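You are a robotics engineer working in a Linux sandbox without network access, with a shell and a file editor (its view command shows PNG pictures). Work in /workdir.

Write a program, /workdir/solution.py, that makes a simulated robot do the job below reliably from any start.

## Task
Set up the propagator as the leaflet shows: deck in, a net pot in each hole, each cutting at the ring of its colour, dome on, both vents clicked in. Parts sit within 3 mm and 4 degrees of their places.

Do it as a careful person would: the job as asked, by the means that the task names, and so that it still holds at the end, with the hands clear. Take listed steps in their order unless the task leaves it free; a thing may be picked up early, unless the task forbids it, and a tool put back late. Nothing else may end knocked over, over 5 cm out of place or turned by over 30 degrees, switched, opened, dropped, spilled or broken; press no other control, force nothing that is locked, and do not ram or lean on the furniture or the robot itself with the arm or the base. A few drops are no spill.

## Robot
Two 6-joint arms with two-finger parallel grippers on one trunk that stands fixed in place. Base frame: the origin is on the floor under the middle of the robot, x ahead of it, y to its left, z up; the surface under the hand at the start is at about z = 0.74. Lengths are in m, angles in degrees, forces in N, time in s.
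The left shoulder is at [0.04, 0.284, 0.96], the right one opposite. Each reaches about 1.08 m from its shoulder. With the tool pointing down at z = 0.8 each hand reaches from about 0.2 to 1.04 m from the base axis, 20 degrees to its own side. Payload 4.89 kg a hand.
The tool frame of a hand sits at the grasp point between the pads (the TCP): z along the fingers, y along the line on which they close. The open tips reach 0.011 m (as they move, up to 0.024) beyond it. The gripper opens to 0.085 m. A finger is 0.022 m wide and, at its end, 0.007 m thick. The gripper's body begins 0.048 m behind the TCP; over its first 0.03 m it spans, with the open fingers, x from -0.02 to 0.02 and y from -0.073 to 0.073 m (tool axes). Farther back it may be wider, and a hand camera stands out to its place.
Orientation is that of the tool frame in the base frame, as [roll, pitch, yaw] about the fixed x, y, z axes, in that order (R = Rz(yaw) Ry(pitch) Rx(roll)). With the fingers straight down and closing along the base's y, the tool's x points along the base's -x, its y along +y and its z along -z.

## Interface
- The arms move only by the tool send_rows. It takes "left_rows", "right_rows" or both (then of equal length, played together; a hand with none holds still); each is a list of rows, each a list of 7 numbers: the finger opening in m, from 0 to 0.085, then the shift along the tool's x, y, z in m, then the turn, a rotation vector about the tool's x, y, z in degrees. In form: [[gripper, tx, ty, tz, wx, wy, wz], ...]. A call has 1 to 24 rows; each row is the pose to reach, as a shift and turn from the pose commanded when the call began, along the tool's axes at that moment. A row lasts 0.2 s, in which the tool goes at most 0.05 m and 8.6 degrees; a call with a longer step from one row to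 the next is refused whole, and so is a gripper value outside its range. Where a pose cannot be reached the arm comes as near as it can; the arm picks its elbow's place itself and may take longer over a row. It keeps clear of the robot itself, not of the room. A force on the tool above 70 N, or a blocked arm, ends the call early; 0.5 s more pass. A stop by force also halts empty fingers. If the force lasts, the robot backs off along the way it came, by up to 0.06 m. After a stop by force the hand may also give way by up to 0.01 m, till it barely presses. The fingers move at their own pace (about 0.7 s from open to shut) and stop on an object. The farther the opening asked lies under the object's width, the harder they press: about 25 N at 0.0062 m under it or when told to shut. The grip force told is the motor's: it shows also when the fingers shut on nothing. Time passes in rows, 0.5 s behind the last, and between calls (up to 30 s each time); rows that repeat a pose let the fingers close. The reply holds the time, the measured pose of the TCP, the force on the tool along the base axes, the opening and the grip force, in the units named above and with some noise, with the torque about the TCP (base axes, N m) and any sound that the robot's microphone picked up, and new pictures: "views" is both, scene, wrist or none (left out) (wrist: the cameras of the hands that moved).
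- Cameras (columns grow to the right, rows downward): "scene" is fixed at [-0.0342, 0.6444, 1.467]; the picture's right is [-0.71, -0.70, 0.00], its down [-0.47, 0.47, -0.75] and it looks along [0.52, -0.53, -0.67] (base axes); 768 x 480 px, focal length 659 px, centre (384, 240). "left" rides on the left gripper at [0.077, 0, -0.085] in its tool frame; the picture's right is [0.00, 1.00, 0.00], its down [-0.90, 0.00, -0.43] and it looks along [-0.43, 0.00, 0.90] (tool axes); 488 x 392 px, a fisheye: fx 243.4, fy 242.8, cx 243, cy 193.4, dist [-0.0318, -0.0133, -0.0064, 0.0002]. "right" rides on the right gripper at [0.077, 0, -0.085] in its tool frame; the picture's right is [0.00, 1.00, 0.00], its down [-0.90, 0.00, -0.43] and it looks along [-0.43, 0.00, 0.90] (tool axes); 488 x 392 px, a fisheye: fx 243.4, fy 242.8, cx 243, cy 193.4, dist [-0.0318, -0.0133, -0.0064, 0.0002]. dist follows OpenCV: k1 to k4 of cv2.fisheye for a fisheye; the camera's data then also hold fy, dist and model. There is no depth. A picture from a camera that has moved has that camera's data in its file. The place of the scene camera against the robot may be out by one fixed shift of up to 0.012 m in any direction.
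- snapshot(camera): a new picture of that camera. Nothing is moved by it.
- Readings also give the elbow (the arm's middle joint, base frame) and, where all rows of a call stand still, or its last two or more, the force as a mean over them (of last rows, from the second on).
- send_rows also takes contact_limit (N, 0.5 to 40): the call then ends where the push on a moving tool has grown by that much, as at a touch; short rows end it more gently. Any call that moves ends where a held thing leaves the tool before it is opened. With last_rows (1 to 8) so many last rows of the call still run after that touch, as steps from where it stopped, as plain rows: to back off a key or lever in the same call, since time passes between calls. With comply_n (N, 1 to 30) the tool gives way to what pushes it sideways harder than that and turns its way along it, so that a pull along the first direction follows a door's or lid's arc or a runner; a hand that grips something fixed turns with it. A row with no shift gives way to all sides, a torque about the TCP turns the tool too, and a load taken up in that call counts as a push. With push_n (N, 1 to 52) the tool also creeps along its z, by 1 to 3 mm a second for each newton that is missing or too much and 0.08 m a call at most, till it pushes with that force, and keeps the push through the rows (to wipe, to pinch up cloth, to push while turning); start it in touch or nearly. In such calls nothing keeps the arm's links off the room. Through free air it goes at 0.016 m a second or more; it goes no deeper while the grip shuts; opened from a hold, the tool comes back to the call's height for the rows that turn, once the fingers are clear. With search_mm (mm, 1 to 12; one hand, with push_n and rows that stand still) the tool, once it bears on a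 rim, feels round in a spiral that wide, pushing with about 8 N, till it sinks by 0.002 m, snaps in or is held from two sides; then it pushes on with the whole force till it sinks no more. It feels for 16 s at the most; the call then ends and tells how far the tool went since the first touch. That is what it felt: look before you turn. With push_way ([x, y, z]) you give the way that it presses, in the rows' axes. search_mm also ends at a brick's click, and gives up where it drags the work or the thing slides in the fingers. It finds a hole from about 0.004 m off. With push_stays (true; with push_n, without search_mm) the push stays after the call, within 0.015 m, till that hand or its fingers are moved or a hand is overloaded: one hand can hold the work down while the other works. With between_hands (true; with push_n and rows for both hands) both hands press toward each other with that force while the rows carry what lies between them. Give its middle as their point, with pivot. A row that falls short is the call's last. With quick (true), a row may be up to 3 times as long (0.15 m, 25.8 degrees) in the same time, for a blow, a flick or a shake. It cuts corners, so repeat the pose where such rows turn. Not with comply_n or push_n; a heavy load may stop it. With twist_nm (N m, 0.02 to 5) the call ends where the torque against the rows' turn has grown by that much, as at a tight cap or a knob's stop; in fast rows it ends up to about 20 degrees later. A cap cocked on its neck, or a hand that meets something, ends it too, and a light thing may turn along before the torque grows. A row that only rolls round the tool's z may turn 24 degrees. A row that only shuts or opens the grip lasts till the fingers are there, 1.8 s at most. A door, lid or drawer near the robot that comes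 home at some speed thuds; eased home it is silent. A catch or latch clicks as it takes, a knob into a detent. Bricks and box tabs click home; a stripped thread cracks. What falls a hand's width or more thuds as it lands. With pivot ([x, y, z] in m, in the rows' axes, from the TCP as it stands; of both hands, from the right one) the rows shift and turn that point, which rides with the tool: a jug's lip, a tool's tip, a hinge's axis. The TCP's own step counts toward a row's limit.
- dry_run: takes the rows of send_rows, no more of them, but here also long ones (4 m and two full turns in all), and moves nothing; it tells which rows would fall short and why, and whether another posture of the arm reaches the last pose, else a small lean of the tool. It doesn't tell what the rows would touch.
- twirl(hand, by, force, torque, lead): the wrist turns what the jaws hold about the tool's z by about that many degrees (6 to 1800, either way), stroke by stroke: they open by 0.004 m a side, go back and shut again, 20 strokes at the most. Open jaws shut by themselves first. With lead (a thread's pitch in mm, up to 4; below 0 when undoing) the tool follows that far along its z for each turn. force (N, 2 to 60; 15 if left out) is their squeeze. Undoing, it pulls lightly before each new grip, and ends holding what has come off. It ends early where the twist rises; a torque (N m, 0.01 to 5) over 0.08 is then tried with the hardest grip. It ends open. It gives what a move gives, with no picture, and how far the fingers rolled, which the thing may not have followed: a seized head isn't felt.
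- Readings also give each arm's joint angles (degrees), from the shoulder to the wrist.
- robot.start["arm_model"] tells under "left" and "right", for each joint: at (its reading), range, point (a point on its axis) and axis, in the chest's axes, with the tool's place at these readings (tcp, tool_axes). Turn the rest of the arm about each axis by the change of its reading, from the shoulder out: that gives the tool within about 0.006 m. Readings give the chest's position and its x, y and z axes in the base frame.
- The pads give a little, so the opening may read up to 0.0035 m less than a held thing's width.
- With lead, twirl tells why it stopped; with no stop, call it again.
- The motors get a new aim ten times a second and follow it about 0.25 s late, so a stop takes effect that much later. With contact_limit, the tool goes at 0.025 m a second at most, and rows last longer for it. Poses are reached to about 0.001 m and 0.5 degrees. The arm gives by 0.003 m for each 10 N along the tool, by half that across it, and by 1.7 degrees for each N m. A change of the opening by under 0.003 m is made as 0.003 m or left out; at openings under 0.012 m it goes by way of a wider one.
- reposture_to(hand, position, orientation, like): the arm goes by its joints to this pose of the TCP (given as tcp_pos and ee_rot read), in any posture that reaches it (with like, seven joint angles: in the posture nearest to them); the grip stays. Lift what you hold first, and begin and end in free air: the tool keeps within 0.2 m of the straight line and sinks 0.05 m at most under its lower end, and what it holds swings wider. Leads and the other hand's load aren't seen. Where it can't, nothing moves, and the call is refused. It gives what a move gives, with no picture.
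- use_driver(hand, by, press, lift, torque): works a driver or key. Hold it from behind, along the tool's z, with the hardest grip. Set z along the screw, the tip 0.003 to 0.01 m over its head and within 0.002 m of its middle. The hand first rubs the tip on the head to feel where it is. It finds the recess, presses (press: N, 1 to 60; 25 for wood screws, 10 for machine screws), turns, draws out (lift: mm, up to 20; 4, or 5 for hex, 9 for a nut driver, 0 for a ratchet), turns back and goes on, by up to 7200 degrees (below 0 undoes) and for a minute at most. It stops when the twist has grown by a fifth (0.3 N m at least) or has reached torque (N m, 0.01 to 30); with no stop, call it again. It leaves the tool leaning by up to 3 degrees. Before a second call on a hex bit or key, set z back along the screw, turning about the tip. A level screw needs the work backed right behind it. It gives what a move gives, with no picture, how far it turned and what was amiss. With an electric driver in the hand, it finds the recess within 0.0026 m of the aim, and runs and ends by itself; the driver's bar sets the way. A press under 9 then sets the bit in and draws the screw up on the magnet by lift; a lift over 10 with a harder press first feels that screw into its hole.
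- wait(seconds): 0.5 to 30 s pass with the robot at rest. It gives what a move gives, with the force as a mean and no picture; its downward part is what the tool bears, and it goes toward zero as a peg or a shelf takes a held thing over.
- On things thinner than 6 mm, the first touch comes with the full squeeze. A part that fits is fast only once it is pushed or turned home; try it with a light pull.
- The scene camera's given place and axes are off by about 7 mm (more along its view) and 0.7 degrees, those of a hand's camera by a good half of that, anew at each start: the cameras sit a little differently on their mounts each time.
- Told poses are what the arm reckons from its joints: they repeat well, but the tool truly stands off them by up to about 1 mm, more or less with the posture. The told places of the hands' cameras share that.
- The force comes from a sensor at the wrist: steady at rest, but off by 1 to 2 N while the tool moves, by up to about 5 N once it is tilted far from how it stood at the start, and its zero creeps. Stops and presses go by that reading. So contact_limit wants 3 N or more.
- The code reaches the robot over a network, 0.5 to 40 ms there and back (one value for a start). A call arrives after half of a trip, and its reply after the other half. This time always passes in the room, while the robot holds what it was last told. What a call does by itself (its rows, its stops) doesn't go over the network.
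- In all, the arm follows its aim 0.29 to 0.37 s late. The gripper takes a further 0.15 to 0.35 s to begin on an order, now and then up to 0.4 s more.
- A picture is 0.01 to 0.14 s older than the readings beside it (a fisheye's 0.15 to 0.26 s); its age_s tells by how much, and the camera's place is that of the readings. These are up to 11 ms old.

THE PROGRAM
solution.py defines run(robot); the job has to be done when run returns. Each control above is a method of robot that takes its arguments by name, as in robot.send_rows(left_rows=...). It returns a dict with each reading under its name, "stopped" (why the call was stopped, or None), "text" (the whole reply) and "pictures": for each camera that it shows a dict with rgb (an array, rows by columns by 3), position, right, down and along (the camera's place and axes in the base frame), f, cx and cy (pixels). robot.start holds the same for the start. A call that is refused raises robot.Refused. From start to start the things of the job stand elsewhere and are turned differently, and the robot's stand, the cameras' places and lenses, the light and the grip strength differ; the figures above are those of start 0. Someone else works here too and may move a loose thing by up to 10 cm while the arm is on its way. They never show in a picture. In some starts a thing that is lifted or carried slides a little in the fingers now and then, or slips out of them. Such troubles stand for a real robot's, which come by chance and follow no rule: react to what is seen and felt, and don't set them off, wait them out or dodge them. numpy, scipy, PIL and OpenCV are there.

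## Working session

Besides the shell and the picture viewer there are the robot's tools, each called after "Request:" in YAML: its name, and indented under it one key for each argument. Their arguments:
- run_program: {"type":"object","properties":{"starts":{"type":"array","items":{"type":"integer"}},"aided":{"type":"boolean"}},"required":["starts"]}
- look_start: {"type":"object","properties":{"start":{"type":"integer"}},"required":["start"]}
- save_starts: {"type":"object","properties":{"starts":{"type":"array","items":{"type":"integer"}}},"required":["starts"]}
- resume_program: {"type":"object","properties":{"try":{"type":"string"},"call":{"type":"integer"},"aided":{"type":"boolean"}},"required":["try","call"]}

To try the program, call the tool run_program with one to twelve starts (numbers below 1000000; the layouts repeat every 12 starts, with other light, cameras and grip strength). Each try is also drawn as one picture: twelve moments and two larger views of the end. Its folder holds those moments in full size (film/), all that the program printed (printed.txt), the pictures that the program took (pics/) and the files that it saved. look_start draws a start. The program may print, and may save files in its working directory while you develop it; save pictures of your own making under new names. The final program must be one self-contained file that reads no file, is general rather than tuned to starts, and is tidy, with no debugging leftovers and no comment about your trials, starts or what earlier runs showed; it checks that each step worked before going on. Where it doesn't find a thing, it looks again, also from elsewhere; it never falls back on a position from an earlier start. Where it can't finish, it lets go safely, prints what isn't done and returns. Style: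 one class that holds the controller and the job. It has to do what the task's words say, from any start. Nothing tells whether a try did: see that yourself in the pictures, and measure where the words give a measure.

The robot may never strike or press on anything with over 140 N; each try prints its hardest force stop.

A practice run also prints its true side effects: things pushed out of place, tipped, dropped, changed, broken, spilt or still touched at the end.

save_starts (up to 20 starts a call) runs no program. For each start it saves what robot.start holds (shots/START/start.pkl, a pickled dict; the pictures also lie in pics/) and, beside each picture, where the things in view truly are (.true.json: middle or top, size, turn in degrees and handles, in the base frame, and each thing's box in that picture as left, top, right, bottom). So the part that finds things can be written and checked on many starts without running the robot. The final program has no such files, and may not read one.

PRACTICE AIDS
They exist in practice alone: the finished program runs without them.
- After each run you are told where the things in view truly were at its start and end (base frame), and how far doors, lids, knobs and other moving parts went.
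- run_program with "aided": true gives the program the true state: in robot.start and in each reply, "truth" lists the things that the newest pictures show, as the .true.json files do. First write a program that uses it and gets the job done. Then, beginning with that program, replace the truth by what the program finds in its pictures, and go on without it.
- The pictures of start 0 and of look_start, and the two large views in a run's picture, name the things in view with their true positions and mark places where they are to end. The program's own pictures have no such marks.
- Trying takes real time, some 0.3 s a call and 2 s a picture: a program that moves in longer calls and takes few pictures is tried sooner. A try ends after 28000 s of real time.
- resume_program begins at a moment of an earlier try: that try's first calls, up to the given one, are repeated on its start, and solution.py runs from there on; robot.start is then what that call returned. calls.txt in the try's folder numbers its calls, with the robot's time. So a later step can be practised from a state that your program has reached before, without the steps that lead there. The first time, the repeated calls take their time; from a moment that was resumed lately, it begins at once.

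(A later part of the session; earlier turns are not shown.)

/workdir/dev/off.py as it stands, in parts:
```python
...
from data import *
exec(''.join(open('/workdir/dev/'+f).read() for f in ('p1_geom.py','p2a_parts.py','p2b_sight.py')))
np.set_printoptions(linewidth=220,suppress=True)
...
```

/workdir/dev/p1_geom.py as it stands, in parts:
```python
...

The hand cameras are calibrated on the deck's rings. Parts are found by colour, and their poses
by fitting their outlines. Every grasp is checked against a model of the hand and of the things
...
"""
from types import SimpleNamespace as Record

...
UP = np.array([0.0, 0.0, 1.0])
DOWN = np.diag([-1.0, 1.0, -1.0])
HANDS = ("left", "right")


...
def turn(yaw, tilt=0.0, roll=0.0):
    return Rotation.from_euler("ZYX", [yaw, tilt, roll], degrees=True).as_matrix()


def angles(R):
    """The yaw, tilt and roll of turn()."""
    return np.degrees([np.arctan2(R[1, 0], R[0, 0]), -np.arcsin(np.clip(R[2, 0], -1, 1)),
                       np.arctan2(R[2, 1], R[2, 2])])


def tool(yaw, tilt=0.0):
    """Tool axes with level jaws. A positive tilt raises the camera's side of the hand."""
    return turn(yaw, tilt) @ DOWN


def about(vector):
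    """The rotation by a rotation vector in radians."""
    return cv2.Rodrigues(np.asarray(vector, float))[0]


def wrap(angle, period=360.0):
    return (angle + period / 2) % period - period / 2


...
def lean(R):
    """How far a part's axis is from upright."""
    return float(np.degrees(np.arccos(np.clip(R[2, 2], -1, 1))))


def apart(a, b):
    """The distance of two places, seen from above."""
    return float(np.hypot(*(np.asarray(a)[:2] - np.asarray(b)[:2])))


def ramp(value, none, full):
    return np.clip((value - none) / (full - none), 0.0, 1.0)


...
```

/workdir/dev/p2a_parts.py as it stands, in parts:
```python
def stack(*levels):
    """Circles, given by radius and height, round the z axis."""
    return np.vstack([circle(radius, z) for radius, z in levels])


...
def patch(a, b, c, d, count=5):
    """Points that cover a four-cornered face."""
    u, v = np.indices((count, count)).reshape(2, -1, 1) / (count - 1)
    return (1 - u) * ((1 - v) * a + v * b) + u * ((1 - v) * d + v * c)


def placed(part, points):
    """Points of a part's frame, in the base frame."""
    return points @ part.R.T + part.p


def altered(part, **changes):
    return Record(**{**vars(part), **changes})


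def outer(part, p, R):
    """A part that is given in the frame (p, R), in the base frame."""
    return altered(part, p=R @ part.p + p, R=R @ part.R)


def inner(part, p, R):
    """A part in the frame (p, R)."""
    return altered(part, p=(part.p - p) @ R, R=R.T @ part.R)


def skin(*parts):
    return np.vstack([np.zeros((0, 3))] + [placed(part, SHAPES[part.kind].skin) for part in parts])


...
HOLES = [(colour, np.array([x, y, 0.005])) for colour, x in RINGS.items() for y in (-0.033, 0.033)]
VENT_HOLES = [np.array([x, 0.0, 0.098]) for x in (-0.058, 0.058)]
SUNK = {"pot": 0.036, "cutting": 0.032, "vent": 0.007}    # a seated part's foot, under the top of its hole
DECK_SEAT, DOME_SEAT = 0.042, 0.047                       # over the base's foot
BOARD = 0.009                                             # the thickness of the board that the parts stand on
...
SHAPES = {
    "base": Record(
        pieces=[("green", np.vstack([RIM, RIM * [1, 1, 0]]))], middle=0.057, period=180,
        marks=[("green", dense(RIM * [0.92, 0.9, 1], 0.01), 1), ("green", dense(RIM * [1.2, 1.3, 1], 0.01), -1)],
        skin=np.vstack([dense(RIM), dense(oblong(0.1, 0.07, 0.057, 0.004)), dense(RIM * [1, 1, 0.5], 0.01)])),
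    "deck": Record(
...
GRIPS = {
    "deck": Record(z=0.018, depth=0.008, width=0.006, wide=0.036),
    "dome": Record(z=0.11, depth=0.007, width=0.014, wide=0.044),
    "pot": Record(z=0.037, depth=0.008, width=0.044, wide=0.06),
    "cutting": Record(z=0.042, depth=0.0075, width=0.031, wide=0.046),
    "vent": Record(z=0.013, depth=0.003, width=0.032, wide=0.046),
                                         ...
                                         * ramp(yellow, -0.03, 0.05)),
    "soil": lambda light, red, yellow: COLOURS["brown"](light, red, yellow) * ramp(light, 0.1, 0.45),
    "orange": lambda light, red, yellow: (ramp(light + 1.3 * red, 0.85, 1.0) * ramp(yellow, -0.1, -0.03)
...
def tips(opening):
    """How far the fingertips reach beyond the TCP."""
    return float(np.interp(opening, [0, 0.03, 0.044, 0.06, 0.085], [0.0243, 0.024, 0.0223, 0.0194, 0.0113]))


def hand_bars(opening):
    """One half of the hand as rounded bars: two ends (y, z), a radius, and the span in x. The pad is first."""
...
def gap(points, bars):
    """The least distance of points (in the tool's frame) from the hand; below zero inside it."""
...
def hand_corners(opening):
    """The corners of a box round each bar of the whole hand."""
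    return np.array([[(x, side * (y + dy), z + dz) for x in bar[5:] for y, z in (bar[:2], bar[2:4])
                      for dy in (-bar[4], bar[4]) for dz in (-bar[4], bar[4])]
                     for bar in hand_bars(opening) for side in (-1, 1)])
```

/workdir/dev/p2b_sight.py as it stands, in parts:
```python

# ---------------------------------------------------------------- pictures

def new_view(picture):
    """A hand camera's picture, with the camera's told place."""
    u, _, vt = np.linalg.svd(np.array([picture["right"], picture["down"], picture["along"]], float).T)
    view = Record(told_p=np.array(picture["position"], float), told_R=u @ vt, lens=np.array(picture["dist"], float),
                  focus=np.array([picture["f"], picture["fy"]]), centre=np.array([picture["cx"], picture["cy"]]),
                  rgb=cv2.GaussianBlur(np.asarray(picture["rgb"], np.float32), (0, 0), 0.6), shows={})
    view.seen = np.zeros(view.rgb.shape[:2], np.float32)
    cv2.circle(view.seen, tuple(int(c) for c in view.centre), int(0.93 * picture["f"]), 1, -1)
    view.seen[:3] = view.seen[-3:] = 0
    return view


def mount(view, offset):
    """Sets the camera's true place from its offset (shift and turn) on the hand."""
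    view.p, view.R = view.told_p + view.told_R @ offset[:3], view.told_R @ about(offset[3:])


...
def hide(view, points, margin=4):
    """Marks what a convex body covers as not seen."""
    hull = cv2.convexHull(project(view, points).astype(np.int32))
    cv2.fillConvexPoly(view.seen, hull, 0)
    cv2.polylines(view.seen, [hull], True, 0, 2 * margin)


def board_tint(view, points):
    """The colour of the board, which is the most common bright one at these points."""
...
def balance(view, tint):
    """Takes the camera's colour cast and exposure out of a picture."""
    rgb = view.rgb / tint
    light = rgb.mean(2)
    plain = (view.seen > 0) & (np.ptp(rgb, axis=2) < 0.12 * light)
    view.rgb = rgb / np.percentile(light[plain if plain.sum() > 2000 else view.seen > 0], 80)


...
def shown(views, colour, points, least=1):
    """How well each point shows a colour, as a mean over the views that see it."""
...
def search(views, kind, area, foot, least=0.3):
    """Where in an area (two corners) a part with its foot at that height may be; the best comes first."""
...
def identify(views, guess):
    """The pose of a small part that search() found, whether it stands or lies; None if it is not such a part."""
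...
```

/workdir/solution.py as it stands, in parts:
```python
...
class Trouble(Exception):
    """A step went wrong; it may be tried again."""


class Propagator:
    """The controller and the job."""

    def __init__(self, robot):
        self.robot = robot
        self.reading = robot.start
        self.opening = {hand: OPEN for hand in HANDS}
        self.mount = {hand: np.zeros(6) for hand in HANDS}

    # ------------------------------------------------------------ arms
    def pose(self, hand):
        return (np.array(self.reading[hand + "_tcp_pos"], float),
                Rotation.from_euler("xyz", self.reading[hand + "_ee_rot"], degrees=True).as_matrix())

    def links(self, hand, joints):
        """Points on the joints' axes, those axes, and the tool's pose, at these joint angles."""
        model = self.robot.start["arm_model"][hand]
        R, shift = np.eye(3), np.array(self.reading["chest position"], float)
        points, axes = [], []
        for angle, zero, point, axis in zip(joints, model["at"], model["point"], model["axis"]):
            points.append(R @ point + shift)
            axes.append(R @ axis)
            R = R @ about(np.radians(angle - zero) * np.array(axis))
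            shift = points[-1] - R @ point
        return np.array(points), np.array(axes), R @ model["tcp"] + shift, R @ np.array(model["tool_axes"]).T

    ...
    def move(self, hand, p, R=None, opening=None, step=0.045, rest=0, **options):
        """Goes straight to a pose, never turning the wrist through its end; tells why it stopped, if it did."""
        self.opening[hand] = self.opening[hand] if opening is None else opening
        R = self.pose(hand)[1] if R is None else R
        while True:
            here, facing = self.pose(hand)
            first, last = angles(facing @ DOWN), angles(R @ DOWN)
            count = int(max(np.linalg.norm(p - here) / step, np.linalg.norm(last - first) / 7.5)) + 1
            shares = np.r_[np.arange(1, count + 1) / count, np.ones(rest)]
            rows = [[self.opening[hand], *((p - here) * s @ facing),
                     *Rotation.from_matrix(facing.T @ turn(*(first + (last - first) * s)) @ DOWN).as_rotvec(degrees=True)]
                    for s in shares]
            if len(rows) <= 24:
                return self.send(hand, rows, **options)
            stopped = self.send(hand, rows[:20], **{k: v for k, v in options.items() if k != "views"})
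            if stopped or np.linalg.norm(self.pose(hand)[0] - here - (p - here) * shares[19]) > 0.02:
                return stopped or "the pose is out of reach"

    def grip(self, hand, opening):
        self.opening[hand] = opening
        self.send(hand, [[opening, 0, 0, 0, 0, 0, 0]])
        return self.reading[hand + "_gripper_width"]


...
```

View /tmp/m.png

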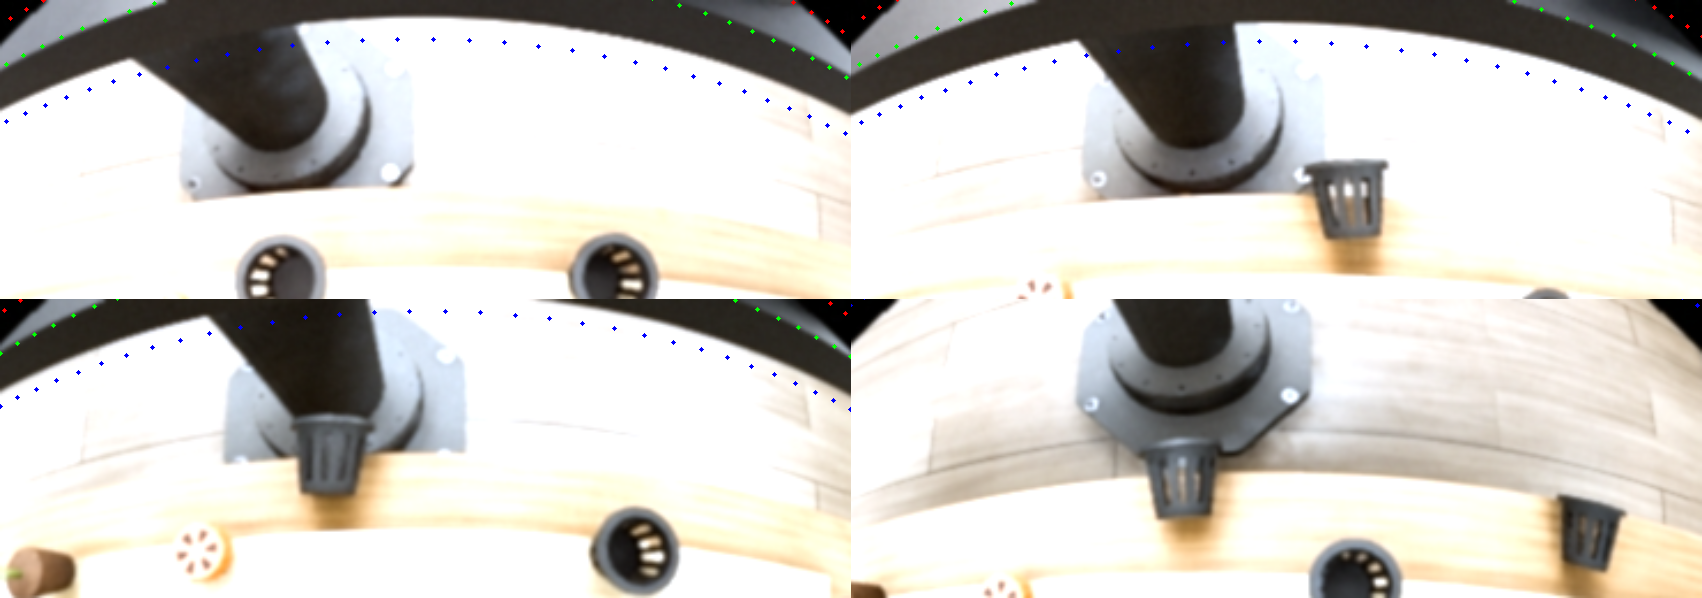

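```bash
cd /workdir/dev; cat > p3_job.py <<'EOF'


# ---------------------------------------------------------------- the robot

OPEN = 0.085
TRIES = 7                                  # for each step
BEAM = (0.19, 0.83)                        # the hands keep out of the robot's own beam: ahead of it or above it
SIDES = {"left": 1, "right": -1}


class Trouble(Exception):
    """A step went wrong; it may be tried again."""


class Propagator:
    """The controller and the job."""

    def __init__(self, robot):
        self.robot, self.reading = robot, robot.start
        self.hand = None                   # the working hand; the other one waits aside
        self.opening = {hand: OPEN for hand in SIDES}
        self.offset, self.tint = {}, {}    # of each camera
        self.board = 0.745                 # the height of the board, until it is measured
        self.centre = None                 # where the base was first seen
        self.big = {}                      # base, deck and dome
        self.loose = []                    # small parts that are not in their places
        self.seated = {}                   # the others by kind and hole, in the frame of deck or dome
        self.surveys = {}                  # the views of each side, while they are up to date
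        self.held = None                   # the part in the hand, in the tool's frame
        self.taken = None                  # that part where it was picked up
        self.blocked = []                  # tool poses that could not be reached

    # ------------------------------------------------------------ moving

    def pose(self):
        return (np.array(self.reading[self.hand + "_tcp_pos"], float),
                Rotation.from_euler("xyz", self.reading[self.hand + "_ee_rot"], degrees=True).as_matrix())

    def width(self):
        return self.reading[self.hand + "_gripper_width"]

    def links(self, joints):
        """Points on the joints' axes, those axes, and the tool's pose, at these joint angles."""
        model = self.robot.start["arm_model"][self.hand]
        R, shift = np.eye(3), np.array(self.reading["chest position"], float)
        points, axes = [], []
        for angle, zero, point, axis in zip(joints, model["at"], model["point"], model["axis"]):
            points.append(R @ point + shift)
            axes.append(R @ axis)
            R = R @ about(np.radians(angle - zero) * np.array(axis))
            shift = points[-1] - R @ point
        return np.array(points), np.array(axes), R @ model["tcp"] + shift, R @ np.array(model["tool_axes"]).T

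    def reaches(self, p, R):
        """Whether the arm gets to a tool pose well inside its joints' ranges, with its wrist above the parts."""
        model = self.robot.start["arm_model"][self.hand]
        joints, (low, high) = np.array(model["at"], float), np.array(model["range"], float).T
        yaw, tilt, roll = angles(R @ DOWN)
        for share in (0.25, 0.5, 0.75) + (1.0,) * 12:
            points, axes, at, facing = self.links(joints)
            goal = turn(yaw * share, tilt * share, roll) @ DOWN
            error = np.r_[p - at, 0.3 * cv2.Rodrigues(goal @ facing.T)[0].ravel()]
            if share == 1.0 and np.linalg.norm(error) < 0.001:
                inside = (low == high) | ((joints > low + 10) & (joints < high - 10))
                return inside.all() and 35 < joints[5] < 145 and points[3:6, 2].min() > self.board + 0.19
            J = np.hstack([np.cross(axes, at - points), 0.3 * axes]).T
            step = np.degrees(J.T @ np.linalg.solve(J @ J.T + 1e-4 * np.eye(6), error))
            joints += step * min(1.0, 45 / (np.abs(step).max() + 1e-9))
        return False

    def send(self, rows, **options):
        self.reading = self.robot.send_rows(**{self.hand + "_rows": np.asarray(rows, float).tolist()}, **options)
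        return self.reading["stopped"]

    def move(self, p, R=None, step=0.04, **options):
        """Goes straight to a pose, never turning the wrist through its end; tells why it stopped, if it did."""
        R = self.pose()[1] if R is None else R
        while True:
            here, facing = self.pose()
            first, last = angles(facing @ DOWN), angles(R @ DOWN)
            count = int(max(np.linalg.norm(p - here) / step, np.linalg.norm(last - first) / 7.5)) + 1
            shares = np.arange(1, count + 1) / count
            turns = [facing.T @ turn(*(first + (last - first) * share)) @ DOWN for share in shares]
            rows = np.c_[np.full(count, self.opening[self.hand]), np.outer(shares, (p - here) @ facing),
                         Rotation.from_matrix(turns).as_rotvec(degrees=True)]
            if count <= 24:
                return self.send(rows, **options)
            stopped = self.send(rows[:20], **options)
            if stopped or np.linalg.norm(self.pose()[0] - here - (p - here) * shares[19]) > 0.02:
                return stopped or "a pose is out of reach"

    def go(self, p, R=None, **options):
        """A move that has to arrive."""
        stopped = self.move(p, R, **options)
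        if stopped or np.linalg.norm(self.pose()[0] - p) > 0.008:
            raise Trouble(stopped or "a pose is out of reach")

    def lower(self, p, R, slack=0.002):
        """Comes down to a pose, slowly at the end; tells whether it got there before it touched anything."""
        if self.pose()[0][2] < p[2] + 0.025 or not self.move(p + 0.016 * UP, R, contact_limit=4):
            self.move(p, R, step=0.002, contact_limit=4)
        return self.pose()[0][2] < p[2] + slack

    def grip(self, opening):
        self.opening[self.hand] = opening
        self.send([[opening, 0, 0, 0, 0, 0, 0]])

    def things(self, but=None):
        """Every part whose place is known."""
        holders = {"pot": "deck", "cutting": "deck", "vent": "dome"}
        seated = [outer(part, self.big[holders[kind]].p, self.big[holders[kind]].R)
                  for (kind, _), part in self.seated.items() if kind != "pot"]
        return [part for part in [*self.big.values(), *self.loose, *seated] if part is not but]

    def headroom(self, p, R):
        """The height of the TCP at which the hand and its load pass over everything on the way to a pose."""
        here, facing = self.pose()
        body = hand_corners(self.opening[self.hand]).reshape(-1, 3)
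        body = np.vstack([body, skin(self.held)]) if self.held else body
        first, last = angles(facing @ DOWN), angles(R @ DOWN)
        body = np.vstack([body @ (turn(*(first + (last - first) * share)) @ DOWN).T for share in (0, 0.5, 1)])
        points, way = np.vstack([skin(*self.things()), np.r_[here[:2], self.board]]), (p - here)[:2]
        share = np.clip((points - here)[:, :2] @ way / (way @ way + 1e-9), 0, 1)
        beside = np.linalg.norm((points - here)[:, :2] - np.outer(share, way), axis=1)
        order = np.argsort(beside)
        tops = np.interp(np.hypot(body[:, 0], body[:, 1]) + 0.025, beside[order], np.maximum.accumulate(points[order, 2]))
        least = 0.065 if self.held and self.hand in self.surveys else 0.11 if self.held else 0.125
        return float((np.maximum(tops, self.board + least) - body[:, 2]).max() + 0.015)

    def travel(self, p, R):
        """Goes up and across to above a pose, or to it if it is high enough."""
        (here, facing), height = self.pose(), self.headroom(p, R)
        if here[2] < height - 0.004:
            self.go(np.r_[here[:2], height], facing)
        self.go(np.r_[p[:2], max(p[2], height)], R)

    def park(self):
        self.opening[self.hand] = OPEN
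        self.travel(np.array([0.45, 0.5 * SIDES[self.hand], self.board + 0.33]), tool(0))

    def use(self, hand):
        if hand != self.hand:
            self.hand = "left" if hand == "right" else "right"
            self.park()
            self.hand = hand

    def use_for(self, p):
        """Takes the hand of that side, unless the working one is near enough; calibrates its camera once."""
        if (p[1] - self.centre[1]) * SIDES[self.hand] < -0.13:
            self.use("left" if self.hand == "right" else "right")
        if self.hand not in self.offset:
            self.calibrate()

    # ------------------------------------------------------------ looking

    def picture(self):
        """A view from where the hand is, once it is at rest."""
        self.send([[self.opening[self.hand], 0, 0, 0, 0, 0, 0]], views="wrist")
        view, (p, R) = new_view(self.reading["pictures"][self.hand]), self.pose()
        mount(view, self.offset.get(self.hand, np.zeros(6)))
        for box in hand_corners(self.width())[:16]:
            hide(view, box @ R.T + p)
        if self.hand not in self.tint:
            self.tint[self.hand] = board_tint(view, patch(*np.array(
                [(0.42, -0.4, 0), (0.66, -0.4, 0), (0.66, 0.4, 0), (0.42, 0.4, 0)]) + self.board * UP, count=50))
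        balance(view, self.tint[self.hand])
        return view

    def look(self, target, distance, yaw=0.0, tilt=15.0):
        """A view of a point, in a list; the list is empty where the arm can't get to take one."""
        start, R0 = self.robot.start, Rotation.from_euler("xyz", self.robot.start[self.hand + "_ee_rot"], degrees=True)
        camera = start["pictures"][self.hand]
        aim = R0.inv().apply(np.array(camera["position"]) + distance * np.array(camera["along"])
                             - start[self.hand + "_tcp_pos"])
        for share in (1.0, 0.7, 0.4, 0.0):
            R = tool(yaw * share, tilt * share)
            if self.reaches(target - R @ aim, R):
                self.opening[self.hand] = self.opening[self.hand] if self.held else OPEN
                self.travel(target - R @ aim, R)
                return [self.picture()]
        return []

    def overview(self, x=0.56, y=0.15):
        return self.look(np.array([x, y * SIDES[self.hand], self.board]), 0.43, 0, 15)

    def spot(self, views, kind, near=None):
        """The best place of a big part in these views, on the board or in the base; or None."""
        area = ((0.25, -0.7), (0.9, 0.7)) if near is None else (near[:2] - 0.2, near[:2] + 0.2)
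        guesses = [guess for rise in ((0.0,) if kind == "base" else (0.0, DECK_SEAT))
                   for guess in search(views, kind, area, self.board + rise, 0.5)[:3]] if views else []
        if kind == "dome":                 # the base is as green as the handle, but lower
            guesses = [guess for guess in guesses if guess.p[2] > self.board or apart(guess.p, self.big["base"].p) > 0.1]
        fits = [fit(views, guess, (0.02, 0.02, 0.01 if len(views) > 1 else 0.003), (1, 1, 10) if kind != "deck" else 5,
                    reaches=(12, 10, 7, 5, 3, 2, 2)) for guess in guesses]
        return max(fits, key=lambda part: part.share * part.score, default=None)

    def locate(self, kind):
        """Measures a big part from two sides, where it was last seen or wherever it now is."""
        side, found = SIDES[self.hand], self.big.get(kind)
        for place in (None, (0.56, 0.15), (0.5, 0.38), (0.66, -0.05), (0.42, 0.1)):
            if place:
                found = self.spot(self.overview(*place), kind)
            for _ in range(2):
                if found:
                    target = placed(found, SHAPES[kind].middle * UP)
                    distance = 0.2 if kind == "dome" else 0.25
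                    views = self.look(target, distance, 0, 10) + self.look(target, distance, -80 * side, 15)
                    found = self.spot(views, kind, target)
                    if found and found.share > 0.6 and len(views) > 1 and apart(found.p, target) < 0.04:
                        return self.note(found)
        raise Trouble(f"the {kind} is not to be seen")

    def note(self, part):
        """Keeps a big part's new place. What is in the base has moved with it."""
        old, group = self.big.get(part.kind), [kind for kind in self.big if self.in_base(kind)]
        if part.kind != "deck" and old and old.R[:, 0] @ part.R[:, 0] < 0:
            part.R = part.R @ turn(180)
        if part.kind in group and apart(old.p, part.p) > 0.004 and abs(old.p[2] - part.p[2]) < 0.006:
            self.big.update({kind: outer(inner(self.big[kind], old.p, old.R), part.p, part.R) for kind in group})
        self.big[part.kind] = part
        return part

    def in_base(self, kind):
        """Whether a big part was last seen in its place."""
        if kind not in self.big or "base" not in self.big:
            return False
        part = inner(self.big[kind], self.big["base"].p, self.big["base"].R)
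        seat = {"base": 0.0, "deck": DECK_SEAT, "dome": DOME_SEAT}[kind]
        return (apart(part.p, [0, 0]) < 0.0035 and abs(part.p[2] - seat) < 0.003
                and abs(wrap(angles(part.R)[0], 180)) < 3 and lean(self.big[kind].R) < 3)

    def calibrate(self):
        """Finds how the camera sits on the hand, and the board's height, from the deck's rings seen from five sides."""
        for place in ((0.56, 0.15), (0.5, 0.35), (0.64, 0.0), (0.45, -0.1)):
            deck = self.spot(self.overview(*place), "deck")
            if deck:
                side, offset = SIDES[self.hand], np.zeros(6)
                views = [view for yaw, tilt, distance in ((80, 25, 0.26), (40, -15, 0.28), (0, 15, 0.3), (-40, 30, 0.26),
                                                          (-100, 0, 0.26))
                         for view in self.look(deck.p, distance, yaw * side, tilt)]
                deck = fit(views, deck, 0.02, (2, 2, 10), reaches=(9, 8, 6, 4, 3, 2, 2), offset=offset) if views else deck
                if len(views) > 3 and deck.share > 0.8:
                    self.offset[self.hand] = offset
                    if deck.p[2] < self.board + DECK_SEAT / 2 or self.in_base("deck"):
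                        self.board = deck.p[2] - DECK_SEAT * self.in_base("deck")
                    return self.note(deck)
        raise Trouble("the deck is not to be seen")

    def survey(self, wide=False):
        """Finds the loose parts on the working hand's side."""
        side = SIDES[self.hand]
        stops = [(-0.15, 0.0), (0.0, 0.13), (-0.15, 0.17), (-0.15, 0.33), (0.0, 0.32), (-0.08, 0.47)]
        if wide:
            stops = [(0.03, 0.0), (-0.2, -0.04), (-0.08, 0.1), (-0.24, 0.14), (0.06, 0.22), (-0.1, 0.27), (-0.24, 0.34),
                     (0.04, 0.45), (-0.16, 0.5), (-0.05, 0.6)]
        views = [view for x, y in stops
                 for view in self.look(np.r_[self.centre[:2] + [x, side * y], self.board], 0.3, 0, 12 if x < -0.1 else 22)]
        low, high = sorted(self.centre[1] + side * np.array([-0.2, 0.75]))
        area, base = ((0.22, low), (self.centre[0] + 0.25, high)), self.big["base"]
        found = []
        for kind in ("pot", "cutting", "vent"):
            guesses = [(guess, self.board) for guess in search(views, kind, area, self.board, 0.42)]
            guesses += [(guess, self.board + DOME_SEAT) for guess in
                        search(views, kind, (base.p[:2] - 0.12, base.p[:2] + 0.12), self.board + DOME_SEAT, 0.42)]
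            for guess, level in guesses:
                over_base = (np.abs((guess.p - base.p) @ base.R)[:2] < [0.1, 0.07]).all()
                part = identify(views, guess) if over_base == (level > self.board) else None
                if part and self.is_loose(part, level, found):
                    found.append(part)
        self.loose = found + [part for part in self.loose if not low + 0.03 < part.p[1] < high - 0.03
                              and all(apart(part.p, other.p) > 0.025 for other in found)]
        self.surveys[self.hand] = views
        if not self.in_base("dome"):
            dome = self.spot(views, "dome")
            if dome and dome.share > 0.55:
                self.big["dome"] = dome

    def is_loose(self, part, level, others):
        """Whether a part that was seen is new and rests on something. One that stands is set straight."""
        middle, lowest = placed(part, SHAPES[part.kind].middle * UP), skin(part)[:, 2].min()
        if level == self.board and not -BOARD - 0.007 < lowest - level < 0.008:
            return False
        if lean(part.R) < 10 and level == self.board:
            part.R = turn(angles(part.R)[0])
            part.p = np.r_[middle[:2], level - BOARD * (part.p[2] < level - 0.55 * BOARD)]
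        known = others + [self.seat(kind, index) for kind, index in self.seated]
        return all(other.kind != part.kind or np.linalg.norm(placed(other, SHAPES[part.kind].middle * UP) - middle) > 0.02
                   for other in known)

    def seat(self, kind, index):
        """A small part as it is to sit in a hole of the deck or the dome."""
        holder, hole = (self.big["dome"], VENT_HOLES[index]) if kind == "vent" else (self.big["deck"], HOLES[index][1])
        return Record(kind=kind, p=placed(holder, hole - SUNK[kind] * UP), R=np.eye(3), sunk=SUNK[kind] - 0.003)

    def follow(self, kind, view):
        """Brings a big part's place up to date from one more view, or looks for it anew."""
        part = fit([view], self.big[kind], (0.004, 0.004, 0.0003), (0.05, 0.05, 1 if kind == "dome" else 3))
        if part.share > 0.55 and apart(part.p, self.big[kind].p) < 0.008:
            return self.note(part)
        return None

    def sits(self, kind, index, views):
        """Whether a small part is seen to sit in its hole."""
        seat = self.seat(kind, index)
        part = fit(views, seat, (0.002, 0.002, 0.0005 if len(views) < 2 else 0.003), 1.5, reaches=(4, 3, 2, 2))
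        return part.share > 0.5 and np.linalg.norm(placed(part, seat.sunk * UP) - placed(seat, seat.sunk * UP)) < 0.0028

    # ------------------------------------------------------------ planning

    def room(self, p, R, openings, points):
        """The least gap round the hand at a pose, up to 12 mm; far below zero if it is in the bench or the robot."""
        corners = hand_corners(openings[0])[4:].reshape(-1, 3) @ R.T + p
        floor = np.where(corners[:, 0] < BEAM[0], BEAM[1], self.board + 0.008)
        behind = corners[np.abs(corners[:, 1] - self.centre[1]) < 0.25] - [self.centre[0] + 0.13, 0, self.board]
        in_leaflet = lean(R @ DOWN) > 10 and (behind[:, 0] > 0.4 * behind[:, 2]).any()
        if (corners[:, 2] < floor).any() or in_leaflet:
            return -1.0
        local = (points - p) @ R
        local = local[(np.abs(local[:, :2]) < [0.115, 0.09]).all(1) & (local[:, 2] < 0.04)]
        spoilt = any(apart(p, q) < 0.015 and np.trace(R.T @ Q) > 2.85 for q, Q in self.blocked)
        return min([0.012] + [gap(local, hand_bars(opening)) for opening in openings]) - 0.01 * spoilt

    def grasp(self, part, yaw, tilt):
        """The tool pose that takes a part, with the tips above what it rests on."""
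        grip, R = GRIPS[part.kind], tool(yaw, tilt)
        touch = placed(part, grip.z * UP)
        spare = touch[2] - skin(part)[:, 2].min() - 0.003 - 0.011 * abs(R[2, 0])
        return touch - R[:, 2] * (tips(grip.width) - min(grip.depth, spare / abs(R[2, 2]))), R

    def grasps(self, part):
        """The ways (yaw, tilt) to take a part, the best first."""
        grip, (spin, pitch, _), tipped = GRIPS[part.kind], angles(part.R), lean(part.R)
        if part.kind in ("deck", "dome"):
            ways = [(wrap(spin), pitch, 0.0), (wrap(spin + 180), -pitch, 0.0)]
        elif tipped < 10 and part.kind == "cutting":                   # the knuckles have to pass the leaves
            ways = [(wrap(spin + half + off), 0.0, abs(off - 5) * 2e-4) for half in (0, 180) for off in range(-23, 34, 7)]
        elif tipped < 10:
            ways = [(yaw, 0.0, 0.0) for yaw in range(-100, 101, 10)]
        else:
            heading = np.degrees(np.arctan2(part.R[1, 2], part.R[0, 2]))
            best = min(tipped, 45)
            ways = [(wrap(heading + half + off), tilt * (-1 if half else 1), (best - tilt) * 1e-4 + abs(off) * 3e-4)
                    for half in (0, 180) for tilt in np.linspace(0, best, 7) for off in ((0,) if tipped < 150 else (0, 45, 90, 135))]
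        points = skin(*self.things(but=part), *([part] if part.kind == "cutting" and tipped >= 10 else []))
        points = points[np.linalg.norm(points - placed(part, 0.021 * UP), axis=1) > 0.03] if tipped >= 10 else points
        rated = []
        for yaw, tilt, cost in ways:
            p, R = self.grasp(part, yaw, tilt)
            room = self.room(p, R, (grip.wide, grip.width), points)
            if room > -0.012 and self.reaches(p, R):
                rated.append((3 * min(room, 0.004) + room / 3 - cost - max(abs(yaw) - 60, 0) * 4e-5, yaw, tilt))
        return [way[1:] for way in sorted(rated, reverse=True)]

    def holding(self, held, place, yaw, tipped=0.0):
        """The tool pose that brings a held round part to a place, upright or tipped by so much."""
        axis = DOWN @ held.R[:, 2]
        own = np.degrees(np.arctan2(axis[0], axis[2]))
        R = tool(yaw, min(wrap(tipped - own), wrap(-tipped - own), key=abs))
        return place - R @ held.p, R

    def free_places(self):
        """Bare places on the board on the working hand's side, the roomiest first."""
        grid = np.array([[*self.centre[:2] + [x, y * SIDES[self.hand]], self.board]
                         for x in np.arange(-0.18, 0.05, 0.025) for y in np.arange(0.1, 0.38, 0.025)])
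        disc = stack((0.008, 0), (0.018, 0), (0.028, 0), (0.038, 0))
        bare = shown(self.surveys[self.hand], "board", grid[:, None] + disc, 2).mean(1)
        room = np.linalg.norm(grid[:, None, :2] - skin(*self.things())[::3, :2], axis=2).min(1)
        merit = np.minimum(room, 0.12) - 0.5 * (1 - bare)
        return [grid[index] for index in np.argsort(-merit)[:14] if room[index] > 0.04]

    def way_down(self, held, places, tipped):
        """A tool pose that sets a held part down at one of these places, upright or tipped; or None."""
        points, rated = skin(*self.things()), []
        for rank, place in enumerate(places):
            for yaw in range(-120, 121, 30):
                p, R = self.holding(held, place, yaw, tipped)
                part = outer(held, p, R)
                p = p + place - np.r_[placed(part, SHAPES[held.kind].middle * UP)[:2], skin(part)[:, 2].min()]
                room = self.room(p, R, (GRIPS[held.kind].wide,), points) if lean(R @ DOWN) < 62 else -1
                rated.append((room - 1e-4 * rank - 1e-5 * abs(yaw) + 0.003 * part.R[0, 2], room, p, R))
        return next(((p, R) for _, room, p, R in sorted(rated, key=lambda way: -way[0])
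                     if room > 0.005 and self.reaches(p, R)), None)

    def way_in(self, kind, index):
        """The yaw at which the held part goes into its hole, leaving room for the cuttings still to come."""
        openings, points, yaws = (GRIPS[kind].width + 0.008,), skin(*self.things()), range(-100, 101, 10)
        later = [other for other in range(len(HOLES)) if kind == "cutting" and other != index and (kind, other) not in self.seated]
        plain = inner(Record(kind=kind, p=np.zeros(3), R=np.eye(3)), *self.grasp(Record(kind=kind, p=np.zeros(3), R=np.eye(3)), 0, 0))
        poses = [[self.holding(plain, self.seat(kind, other).p, yaw) for yaw in yaws] for other in later]
        rooms = [[self.room(*pose, openings, points) for pose in hole] for hole in poses]
        rated = []
        for yaw in yaws:
            p, R = self.holding(self.held, self.seat(kind, index).p, yaw)
            if self.reaches(p, R):
                room, leaves = self.room(p, R, openings, points), skin(outer(self.held, p, R))
                left = [max(min(before, gap((leaves - q) @ Q, hand_bars(openings[0]))) for before, (q, Q) in zip(*hole))
                        for hole in zip(rooms, poses)]
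                rated.append((min([room, *left]) + 0.3 * room - 1e-5 * abs(yaw), yaw))
        if not rated:
            raise Trouble(f"the hole for the {kind} is out of reach")
        return max(rated)[1]

    # ------------------------------------------------------------ handling

    def pick(self, part, yaw, tilt):
        """Looks at a part once more from just above, takes it and lifts it."""
        grip, big = GRIPS[part.kind], part.kind in self.big
        p, R = self.grasp(part, yaw, tilt)
        self.travel(p, R)
        self.opening[self.hand] = grip.wide
        above = p + UP * (skin(part)[:, 2].max() + 0.012 - p[2] + tips(grip.wide))
        self.go(np.r_[p[:2], min(above[2], self.pose()[0][2])], R, contact_limit=4)
        view = self.picture()
        seen = fit([view], part, (0.002, 0.002, 0.0005), (0.3, 0.3, 2) if lean(part.R) < 10 else (2, 2, 3))
        if seen.share < 0.5 or apart(seen.p, part.p) > 0.006:
            raise Trouble(f"the {part.kind} is not where it was")
        if big:
            yaw += wrap(angles(seen.R)[0] - angles(part.R)[0])
        p, R = self.grasp(seen, yaw, tilt)
        self.go(np.r_[p[:2], self.pose()[0][2]], R)
        if not self.lower(p, R):
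            self.blocked.append((p, R))
            raise Trouble(f"the hand is stopped above the {part.kind}")
        self.grip(max(grip.width - 0.009, 0.0))
        if not -0.004 < self.width() - grip.width < 0.003:
            self.blocked.append((p, R))
            raise Trouble(f"the fingers did not close on the {part.kind}")
        self.held, self.taken = inner(seen, *self.pose()), seen
        self.held.p[1] -= placed(self.held, grip.z * UP)[1]            # the fingers have centred it
        self.loose = [other for other in self.loose if other is not part]
        self.big.pop(part.kind, None)
        self.go(self.pose()[0] + 0.03 * UP, step=0.008)

    def check_hold(self):
        """Measures how the part now sits in the fingers; gives the view, with that part hidden."""
        view, (p, R), kind = self.picture(), self.pose(), self.held.kind
        part = fit([view], outer(self.held, p, R), (0.002, 0.0005, 0.003), (1, 4, 1), axes=R, reaches=(9, 7, 5, 3, 2, 2))
        if abs(self.width() - GRIPS[kind].width) > 0.004 or part.share < 0.35:
            raise Trouble(f"the {kind} is not in the hand as it was")
        self.held = inner(part, p, R)
        hide(view, placed(part, SHAPES[kind].pieces[0][1]) if kind == "dome" else skin(part), 2)
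        return view

    def release(self):
        """Opens a little and rises straight off the part."""
        part, p = outer(self.held, *self.pose()), self.pose()[0]
        self.held = None
        self.grip(GRIPS[part.kind].width + (0.02 if part.kind in ("deck", "dome") else 0.009))
        self.go(p + UP * (skin(part)[:, 2].max() + 0.015 - p[2] + tips(0)), step=0.012)
        return part

    def set_down(self, p, R):
        self.travel(p, R)
        if not self.lower(p - 0.001 * UP, R, slack=0.005):
            raise Trouble(f"the {self.held.kind} is stopped above the board")
        return self.release()

    def right(self, part):
        """Stands a fallen part up on a free place. Where that takes two moves, the first lays it down there."""
        places, ways = self.free_places(), self.grasps(part)
        for tipped in (0.0, 82.0):
            for way in ways[:8]:
                if self.way_down(inner(part, *self.grasp(part, *way)), places, tipped):
                    self.pick(part, *way)
                    self.travel(self.pose()[0], self.pose()[1])
                    self.check_hold()
                    down = self.way_down(self.held, places, tipped)
                    if not down:
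                        raise Trouble(f"there is no room to set the {part.kind} down")
                    return self.inspect(self.set_down(*down))
        raise Trouble(f"the fallen {part.kind} can't be taken")

    def inspect(self, part):
        """Finds a part that was just set down."""
        target = placed(part, SHAPES[part.kind].middle * UP)
        views = [view for x, y in ((-0.08, 0), (0.03, 0.08), (0.03, -0.08)) for view in self.look(target + [x, y, 0], 0.25, 0, 20)]
        for guess in search(views, part.kind, (target[:2] - 0.06, target[:2] + 0.06), self.board, 0.42):
            found = identify(views, guess)
            if found and self.is_loose(found, self.board, self.loose):
                self.loose.append(found)
                return
        raise Trouble(f"the {part.kind} is not where it was set down")

    def fetch(self, kind, colour=None):
        """Gets a loose part of that kind into the hand, upright."""
        looks = [(hand, wide) for wide in (False, True) for hand in sorted(SIDES, reverse=kind == "cutting")]
        for _ in range(len(looks) + 4):
            parts = [part for part in self.loose if part.kind == kind and part.colour == colour]
            if not looks:
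                break
            if not parts or looks[0][0] not in self.surveys:
                hand, wide = looks.pop(0)
                self.use(hand)
                self.use_for(self.centre)
                self.survey(wide)
                continue
            part = min(parts, key=lambda part: (lean(part.R) > 20, apart(part.p, self.big["base"].p)))
            self.use_for(part.p)
            if self.hand not in self.surveys:
                self.survey()
            elif lean(part.R) > 20:
                self.right(part)
            else:
                ways = self.grasps(part)
                if not ways:
                    raise Trouble(f"the {kind} can't be taken")
                return self.pick(part, *ways[0])
        raise Trouble(f"no loose {kind} is to be seen")

    def recover(self):
        """After trouble: puts back what is still in the hand, and forgets what may have changed."""
        if self.held and abs(self.width() - GRIPS[self.held.kind].width) < 0.004:
            R = self.taken.R @ self.held.R.T
            part = self.set_down(self.taken.p - R @ self.held.p, R)
            if part.kind in ("deck", "dome"):
                self.big[part.kind] = part
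        elif self.held and self.held.kind in ("deck", "dome"):
            self.big[self.held.kind] = altered(self.taken, p=np.r_[self.pose()[0][:2], self.board])
        else:
            self.grip(min(self.width() + 0.006, OPEN))
        self.held, self.surveys = None, {}
        self.travel(*self.pose())

    # ------------------------------------------------------------ the job

    def begin(self):
        self.use("right")
        self.calibrate()
        self.centre = self.locate("base").p

    def put_in_base(self, kind):
        """The deck, with its lime rings to the left, or the dome."""
        if kind not in self.big:
            self.locate(kind)
        self.use_for(self.big[kind].p)
        if kind == "dome" or not self.fresh:
            self.locate("base")
            self.locate(kind)
        if self.in_base(kind):
            return
        self.fresh = False
        part, base = self.big[kind], self.big["base"]
        heading = wrap(angles(base.R)[0] - 90, 180) + 90
        turns = [heading - angles(part.R)[0] + half for half in ((0,) if kind == "deck" else (0, 180))]
        ways = [(way, by) for way in self.grasps(part) for by in turns if self.reaches(base.p + 0.12 * UP, tool(way[0] + by))]
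        if not ways:
            raise Trouble(f"the {kind} can't be taken")
        way, by = min(ways, key=lambda pair: abs(wrap(pair[0][0] + pair[1])) // 30 + abs(pair[0][0]) / 45)
        self.pick(part, *way)
        half = round(wrap(angles(part.R)[0] + by - angles(base.R)[0]) / 180) * 180
        seat = (DECK_SEAT if kind == "deck" else DOME_SEAT) * UP

        def goal():
            R = turn(angles(self.big["base"].R)[0] + half) @ self.held.R.T
            return self.big["base"].p + seat - R @ self.held.p, R

        p, R = goal()
        self.travel(p - [0.12 * (kind == "deck"), 0, 0], R)            # from beside, as the deck hides the base
        if not self.follow("base", self.check_hold()):
            raise Trouble("the base is not where it was")
        p, R = goal()
        self.travel(p, R)
        if kind == "deck":
            self.check_hold()
            p, R = goal()
            self.go(np.r_[p[:2], self.pose()[0][2]], R)
        if not self.lower(p - 0.001 * UP, R, slack=0.004):
            raise Trouble(f"the {kind} does not go into the base")
        self.big[kind] = self.release()
        self.locate(kind)
        if not self.in_base(kind):
            raise Trouble(f"the {kind} does not sit in the base")

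    def fill(self, kind, index):
        """Puts a pot or a cutting into a hole of the deck, or clicks a vent into the dome."""
        holder = "dome" if kind == "vent" else "deck"
        self.fetch(kind, HOLES[index][0] if kind == "cutting" else None)
        yaw = self.way_in(kind, index)
        self.travel(*self.holding(self.held, self.seat(kind, index).p, yaw))
        if not self.follow(holder, self.check_hold()):
            self.locate(holder)
            yaw = self.way_in(kind, index)
            self.travel(*self.holding(self.held, self.seat(kind, index).p, yaw))
            self.follow(holder, self.check_hold())
        seat = self.seat(kind, index)
        p, R = self.holding(self.held, seat.p, yaw)
        surface = seat.p[2] + SUNK[kind] + 0.003 * (kind == "cutting")
        p[2] = max(p[2], surface + 0.001 + tips(GRIPS[kind].width) * abs(R[2, 2]) + 0.011 * abs(R[2, 0]))
        self.go(np.r_[p[:2], self.pose()[0][2]], R)
        if kind == "vent":
            self.click(p, R)
        elif not self.lower(p, R, slack=0.004):
            raise Trouble(f"the {kind} does not go into its hole")
        part = altered(self.release(), p=seat.p)
        view = self.picture()
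        if not (self.follow(holder, view) and self.sits(kind, index, [view])):
            views = self.look(seat.p, 0.22, 0, 20) + self.look(seat.p, 0.22, -70 * SIDES[self.hand], 10)
            if not (views and self.follow(holder, views[0]) and self.sits(kind, index, views)):
                raise Trouble(f"the {kind} does not sit in its hole")
        self.seated[kind, index] = inner(part, self.big[holder].p, self.big[holder].R)

    def click(self, p, R):
        """Brings the held vent into its hole and pushes until it is heard to click."""
        rest = [[self.opening[self.hand], 0, 0, 0, 0, 0, 0]] * 2
        if not self.lower(p + 0.001 * UP, R, slack=0.003):
            self.send(rest, push_n=16, search_mm=5)
        for force in (16, 22, 28):
            if self.reading.get("heard"):
                return
            self.move(self.pose()[0] - 0.012 * UP, R, step=0.001, contact_limit=force)
        if not self.reading.get("heard"):
            raise Trouble("the vent does not click")

    def run(self):
        steps = [("the first look", self.begin), ("the deck", partial(self.put_in_base, "deck"))]
        steps += [(f"net pot {index + 1}", partial(self.fill, "pot", index)) for index in range(len(HOLES))]
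        steps += [(f"{colour} cutting {index % 2 + 1}", partial(self.fill, "cutting", index))
                  for index, (colour, _) in enumerate(HOLES)]
        steps += [("the dome", partial(self.put_in_base, "dome"))]
        steps += [(f"vent {index + 1}", partial(self.fill, "vent", index)) for index in range(len(VENT_HOLES))]
        self.fresh = True
        while steps and self.attempt(*steps[0]):
            steps.pop(0)
        self.attempt("clearing the hand", self.park)
        print("Not done: " + ", ".join(name for name, _ in steps) if steps else "The propagator is set up.")

    def attempt(self, name, step):
        for _ in range(TRIES):
            try:
                step()
                return True
            except (Trouble, self.robot.Refused) as trouble:
                print(f"{name}: {trouble}")
            try:
                self.recover()
            except (Trouble, self.robot.Refused) as trouble:
                print(f"{name}, backing off: {trouble}")
        return False


def run(robot):
    Propagator(robot).run()
EOF
python - <<'EOF'
s=open('p1_geom.py').read()
s=s.replace("from types import","from functools import partial\nfrom types import").replace('HANDS = ("left", "right")\n','')
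open('p1_geom.py','w').write(s)
s=open('p2a_parts.py').read()
s=s.replace('''    "soil": lambda''','''    "board": lambda light, red, yellow: ramp(light, 0.55, 0.7) * ramp(np.hypot(red, yellow), 0.15, 0.08),
    "soil": lambda''')
open('p2a_parts.py','w').write(s)
EOF
cat > harness.py <<'EOF'


# ==== DEV HARNESS ====
import pickle as _pk, time as _tm, traceback as _tb
_LOG = None
def _say(*a):
    print(*a, file=_LOG, flush=True)
class _Proxy:
    def __init__(s, r):
        s._r = r; s.start = r.start; s.Refused = r.Refused; s.n = 0; s.truth = r.start.get('truth') or []; s.t = 0
        s.f = open('log.pkl', 'wb') if not getattr(r, 'replay', 0) else None; s._log('start', {}, r.start)
    def _log(s, name, kw, d):
        if s.f is None: return
        e = {k: v for k, v in d.items() if k != 'pictures'}
        e['pictures'] = {c: {k: (cv2.imencode('.png', np.ascontiguousarray(v))[1] if k == 'rgb' else v) for k, v in p.items()} for c, p in d.get('pictures', {}).items()}
        _pk.dump((name, kw, e), s.f); s.f.flush()
    def __getattr__(s, name):
        fn = getattr(s._r, name)
        def call(**kw):
            d = fn(**kw); s.n += 1; s._log(name, kw, d); s.t = d.get('time_s', s.t)
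            if d.get('truth'): s.truth = d['truth']
            h = 'left' if 'left_rows' in kw else 'right'
            if d.get('stopped'): _say('      [%d] STOPPED %s' % (s.n, d['stopped'][:110]), np.round(d[h + '_tcp_pos'], 4), np.round(d[h + '_wrist_force'], 1))
            if d.get('heard'): _say('      [%d] heard %s' % (s.n, d['heard']), np.round(d[h + '_tcp_pos'], 4), np.round(d[h + '_wrist_force'], 1))
            return d
        return call
_MID = {'pot': .0195, 'cutting': .052, 'vent': .0095, 'deck': .0135, 'dome': .06, 'base': .0285}
def _fmt(x, c=None):
    if isinstance(x, Record) and hasattr(x, 'kind'):
        s = '<%s %s y%.1f l%.1f' % (getattr(x, 'colour', None) or x.kind, (x.p * 1000).round(1).tolist(), angles(x.R)[0], lean(x.R))
        if hasattr(x, 'share'): s += ' s%.2f' % x.share
        T = [t for t in (c.robot.truth if c else []) if x.kind in t['name']]
        if T:
            m = placed(x, _MID[x.kind] * UP); t = min(T, key=lambda t: np.linalg.norm(m - t['centre']))
            if np.linalg.norm(m - t['centre']) < .04: s += ' err%s t%d' % (((m - t['centre']) * 1000).round(1).tolist(), t['tilt'])
        return s + '>'
    if isinstance(x, Record): return 'view'
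    if isinstance(x, np.ndarray): return str((x * 1000).round(1).tolist()) if x.ndim == 1 else 'R%s' % angles(x @ DOWN).round(1).tolist()
    if isinstance(x, (list, tuple)): return '[' + ' '.join(_fmt(y, c) for y in x[:3]) + (' ..%d' % len(x) if len(x) > 3 else '') + ']'
    if isinstance(x, float): return '%.4g' % x
    return str(x)
_DEPTH = [0]; _C = [None]
def _wrap(name, after=None):
    fn = getattr(Propagator, name)
    def w(self, *a, **k):
        ind = '  ' * _DEPTH[0]; _DEPTH[0] += 1
        if name in ('fill', 'put_in_base', 'right', 'recover', 'begin', 'pick'): _say(ind + '[%d %.0fs] > %s %s %s' % (self.robot.n, self.robot.t, self.hand, name, ' '.join(_fmt(x, self) for x in a)))
        try: r = fn(self, *a, **k)
        except Trouble as e:
            _say(ind + '[%d] !! %s: %s' % (self.robot.n, name, e)); raise
        finally: _DEPTH[0] -= 1
        if name not in ('fill', 'put_in_base', 'right', 'recover', 'begin'):
            _say(ind + '[%d] %s(%s) = %s %s' % (self.robot.n, name, ' '.join(_fmt(x) for x in a if isinstance(x, (str, int))), _fmt(r, self), after(self) if after else ''))
        return r
    setattr(Propagator, name, w)
def _held(c): return 'held %s w%.1f -> %s' % (_fmt(c.held), c.width() * 1000, _fmt(outer(c.held, *c.pose()), c))
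for _n, _a in dict(fill=None, put_in_base=None, right=None, recover=None, begin=None, pick=_held, check_hold=_held, follow=None, locate=None, sits=None, way_in=None, release=None, inspect=lambda c: _fmt(c.loose[-1], c),
                   click=lambda c: _fmt(c.pose()[0]), lower=lambda c: _fmt(c.pose()[0]) + ' f%s' % np.round(c.reading[c.hand + '_wrist_force'], 1).tolist(),
                   calibrate=lambda c: 'off %s board %.4f' % (_fmt(c.offset[c.hand]), c.board),
                   survey=lambda c: ''.join('\n        ' + _fmt(p, c) + ' %.2f' % p.score for p in c.loose + [c.big[k] for k in ('dome',) if k in c.big])).items():
    if hasattr(Propagator, _n): _wrap(_n, _a)
_fit = fit
def fit(views, part, *a, **k):
    r = _fit(views, part, *a, **k)
    if _tb.extract_stack(limit=2)[0].name in ('pick', 'sits', 'follow', 'check_hold'):
        _say('  ' * _DEPTH[0] + '  fit s%.2f d%s' % (r.share, ((r.p - part.p) * 1000).round(1).tolist()))
    return r
def run(robot):
    global _LOG
    _LOG = open('dbg.txt', 'w'); t0 = _tm.time()
    c = _C[0] = Propagator(_Proxy(robot))
    try: c.run()
    except Exception:
        _say(_tb.format_exc()); print(_tb.format_exc()[-700:])
    _say('END calls %d sim %.0f s real %.0f s' % (c.robot.n, c.robot.t, _tm.time() - t0))
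EOF
cat > build.sh <<'EOF'
#!/bin/bash
cd /workdir/dev
if [ "$1" = final ]; then cat p1_geom.py p2a_parts.py p2b_sight.py p3_job.py > ../solution.py
else cat p1_geom.py p2a_parts.py p2b_sight.py p3_job.py harness.py $1 > ../solution.py; fi
python -m py_compile ../solution.py && wc -l ../solution.py
EOF
chmod +x build.sh; ./build.sh; python -m pyflakes ../solution.py 2>/dev/null | head
```

```text
1205 ../solution.py
```

Request:
run_program:
  starts: [4]
  aided: true

```text
start 4: the program ran to its end; ended at 698 s after 389 calls; force stops 0; side effects: none; picture: runs/011_start4/film.png
truly, at the start (base frame, m): green propagator base middle [0.59, -0.01, 0.777], turned -90.0 degrees; grey cell deck middle [0.595, -0.275, 0.762], turned -90.0 degrees; black net pot middle [0.418, 0.404, 0.768], turned 108.0 degrees; lime cutting middle [0.435, -0.203, 0.801], turned 0.0 degrees; black net pot middle [0.435, 0.336, 0.768], turned 67.0 degrees; lime cutting middle [0.47, -0.415, 0.801], turned -31.0 degrees; black net pot middle [0.375, 0.248, 0.768], turned -15.0 degrees; marbled cutting middle [0.38, -0.063, 0.801], turned -79.0 degrees; black net pot middle [0.442, 0.125, 0.768], turned 176.0 degrees; marbled cutting middle [0.382, -0.273, 0.801], turned 49.0 degrees; black net pot middle [0.372, 0.103, 0.768], turned -125.0 degrees; purple cutting middle [0.468, -0.123, 0.801], turned -40.0 degrees; black net pot middle [0.435, 0.06, 0.768], turned -90.0 degrees; purple cutting middle [0.473, -0.292, 0.801], turned 156.0 degrees; clear propagator dome middle [0.616, 0.26, 0.809], turned 51.0 degrees; orange air vent middle [0.46, -0.008, 0.758], turned -90.0 degrees
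truly, at the end (base frame, m): green propagator base middle [0.59, -0.01, 0.777], turned -90.0 degrees; grey cell deck middle [0.589, -0.01, 0.804], turned -90.0 degrees; black net pot middle [0.556, -0.069, 0.779], turned 86.0 degrees; lime cutting middle [0.622, 0.051, 0.816], turned 36.0 degrees; black net pot middle [0.622, -0.069, 0.779], turned -38.0 degrees; lime cutting middle [0.557, 0.052, 0.816], turned 0.0 degrees; black net pot middle [0.556, -0.009, 0.779], turned -73.0 degrees; marbled cutting middle [0.622, -0.008, 0.816], turned -36.0 degrees; black net pot middle [0.556, 0.052, 0.779], turned 70.0 degrees; marbled cutting middle [0.555, -0.008, 0.816], turned -42.0 degrees; black net pot middle [0.622, -0.009, 0.779], turned -179.0 degrees; purple cutting middle [0.622, -0.069, 0.816], turned -59.0 degrees; black net pot middle [0.622, 0.051, 0.779], turned 6.0 degrees; purple cutting middle [0.556, -0.07, 0.816], turned -147.0 degrees; clear propagator dome middle [0.616, 0.26, 0.809], turned 51.0 degrees; orange air vent middle [0.46, -0.008, 0.758], turned -90.0 degrees
the dome: the base is not to be seen
the dome: the base is not to be seen
the dome: the base is not to be seen
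the dome: the base is not to be seen
the dome: the base is not to be seen
the dome: the base is not to be seen
the dome: the base is not to be seen
Not done: the dome, vent 1, vent 2
```

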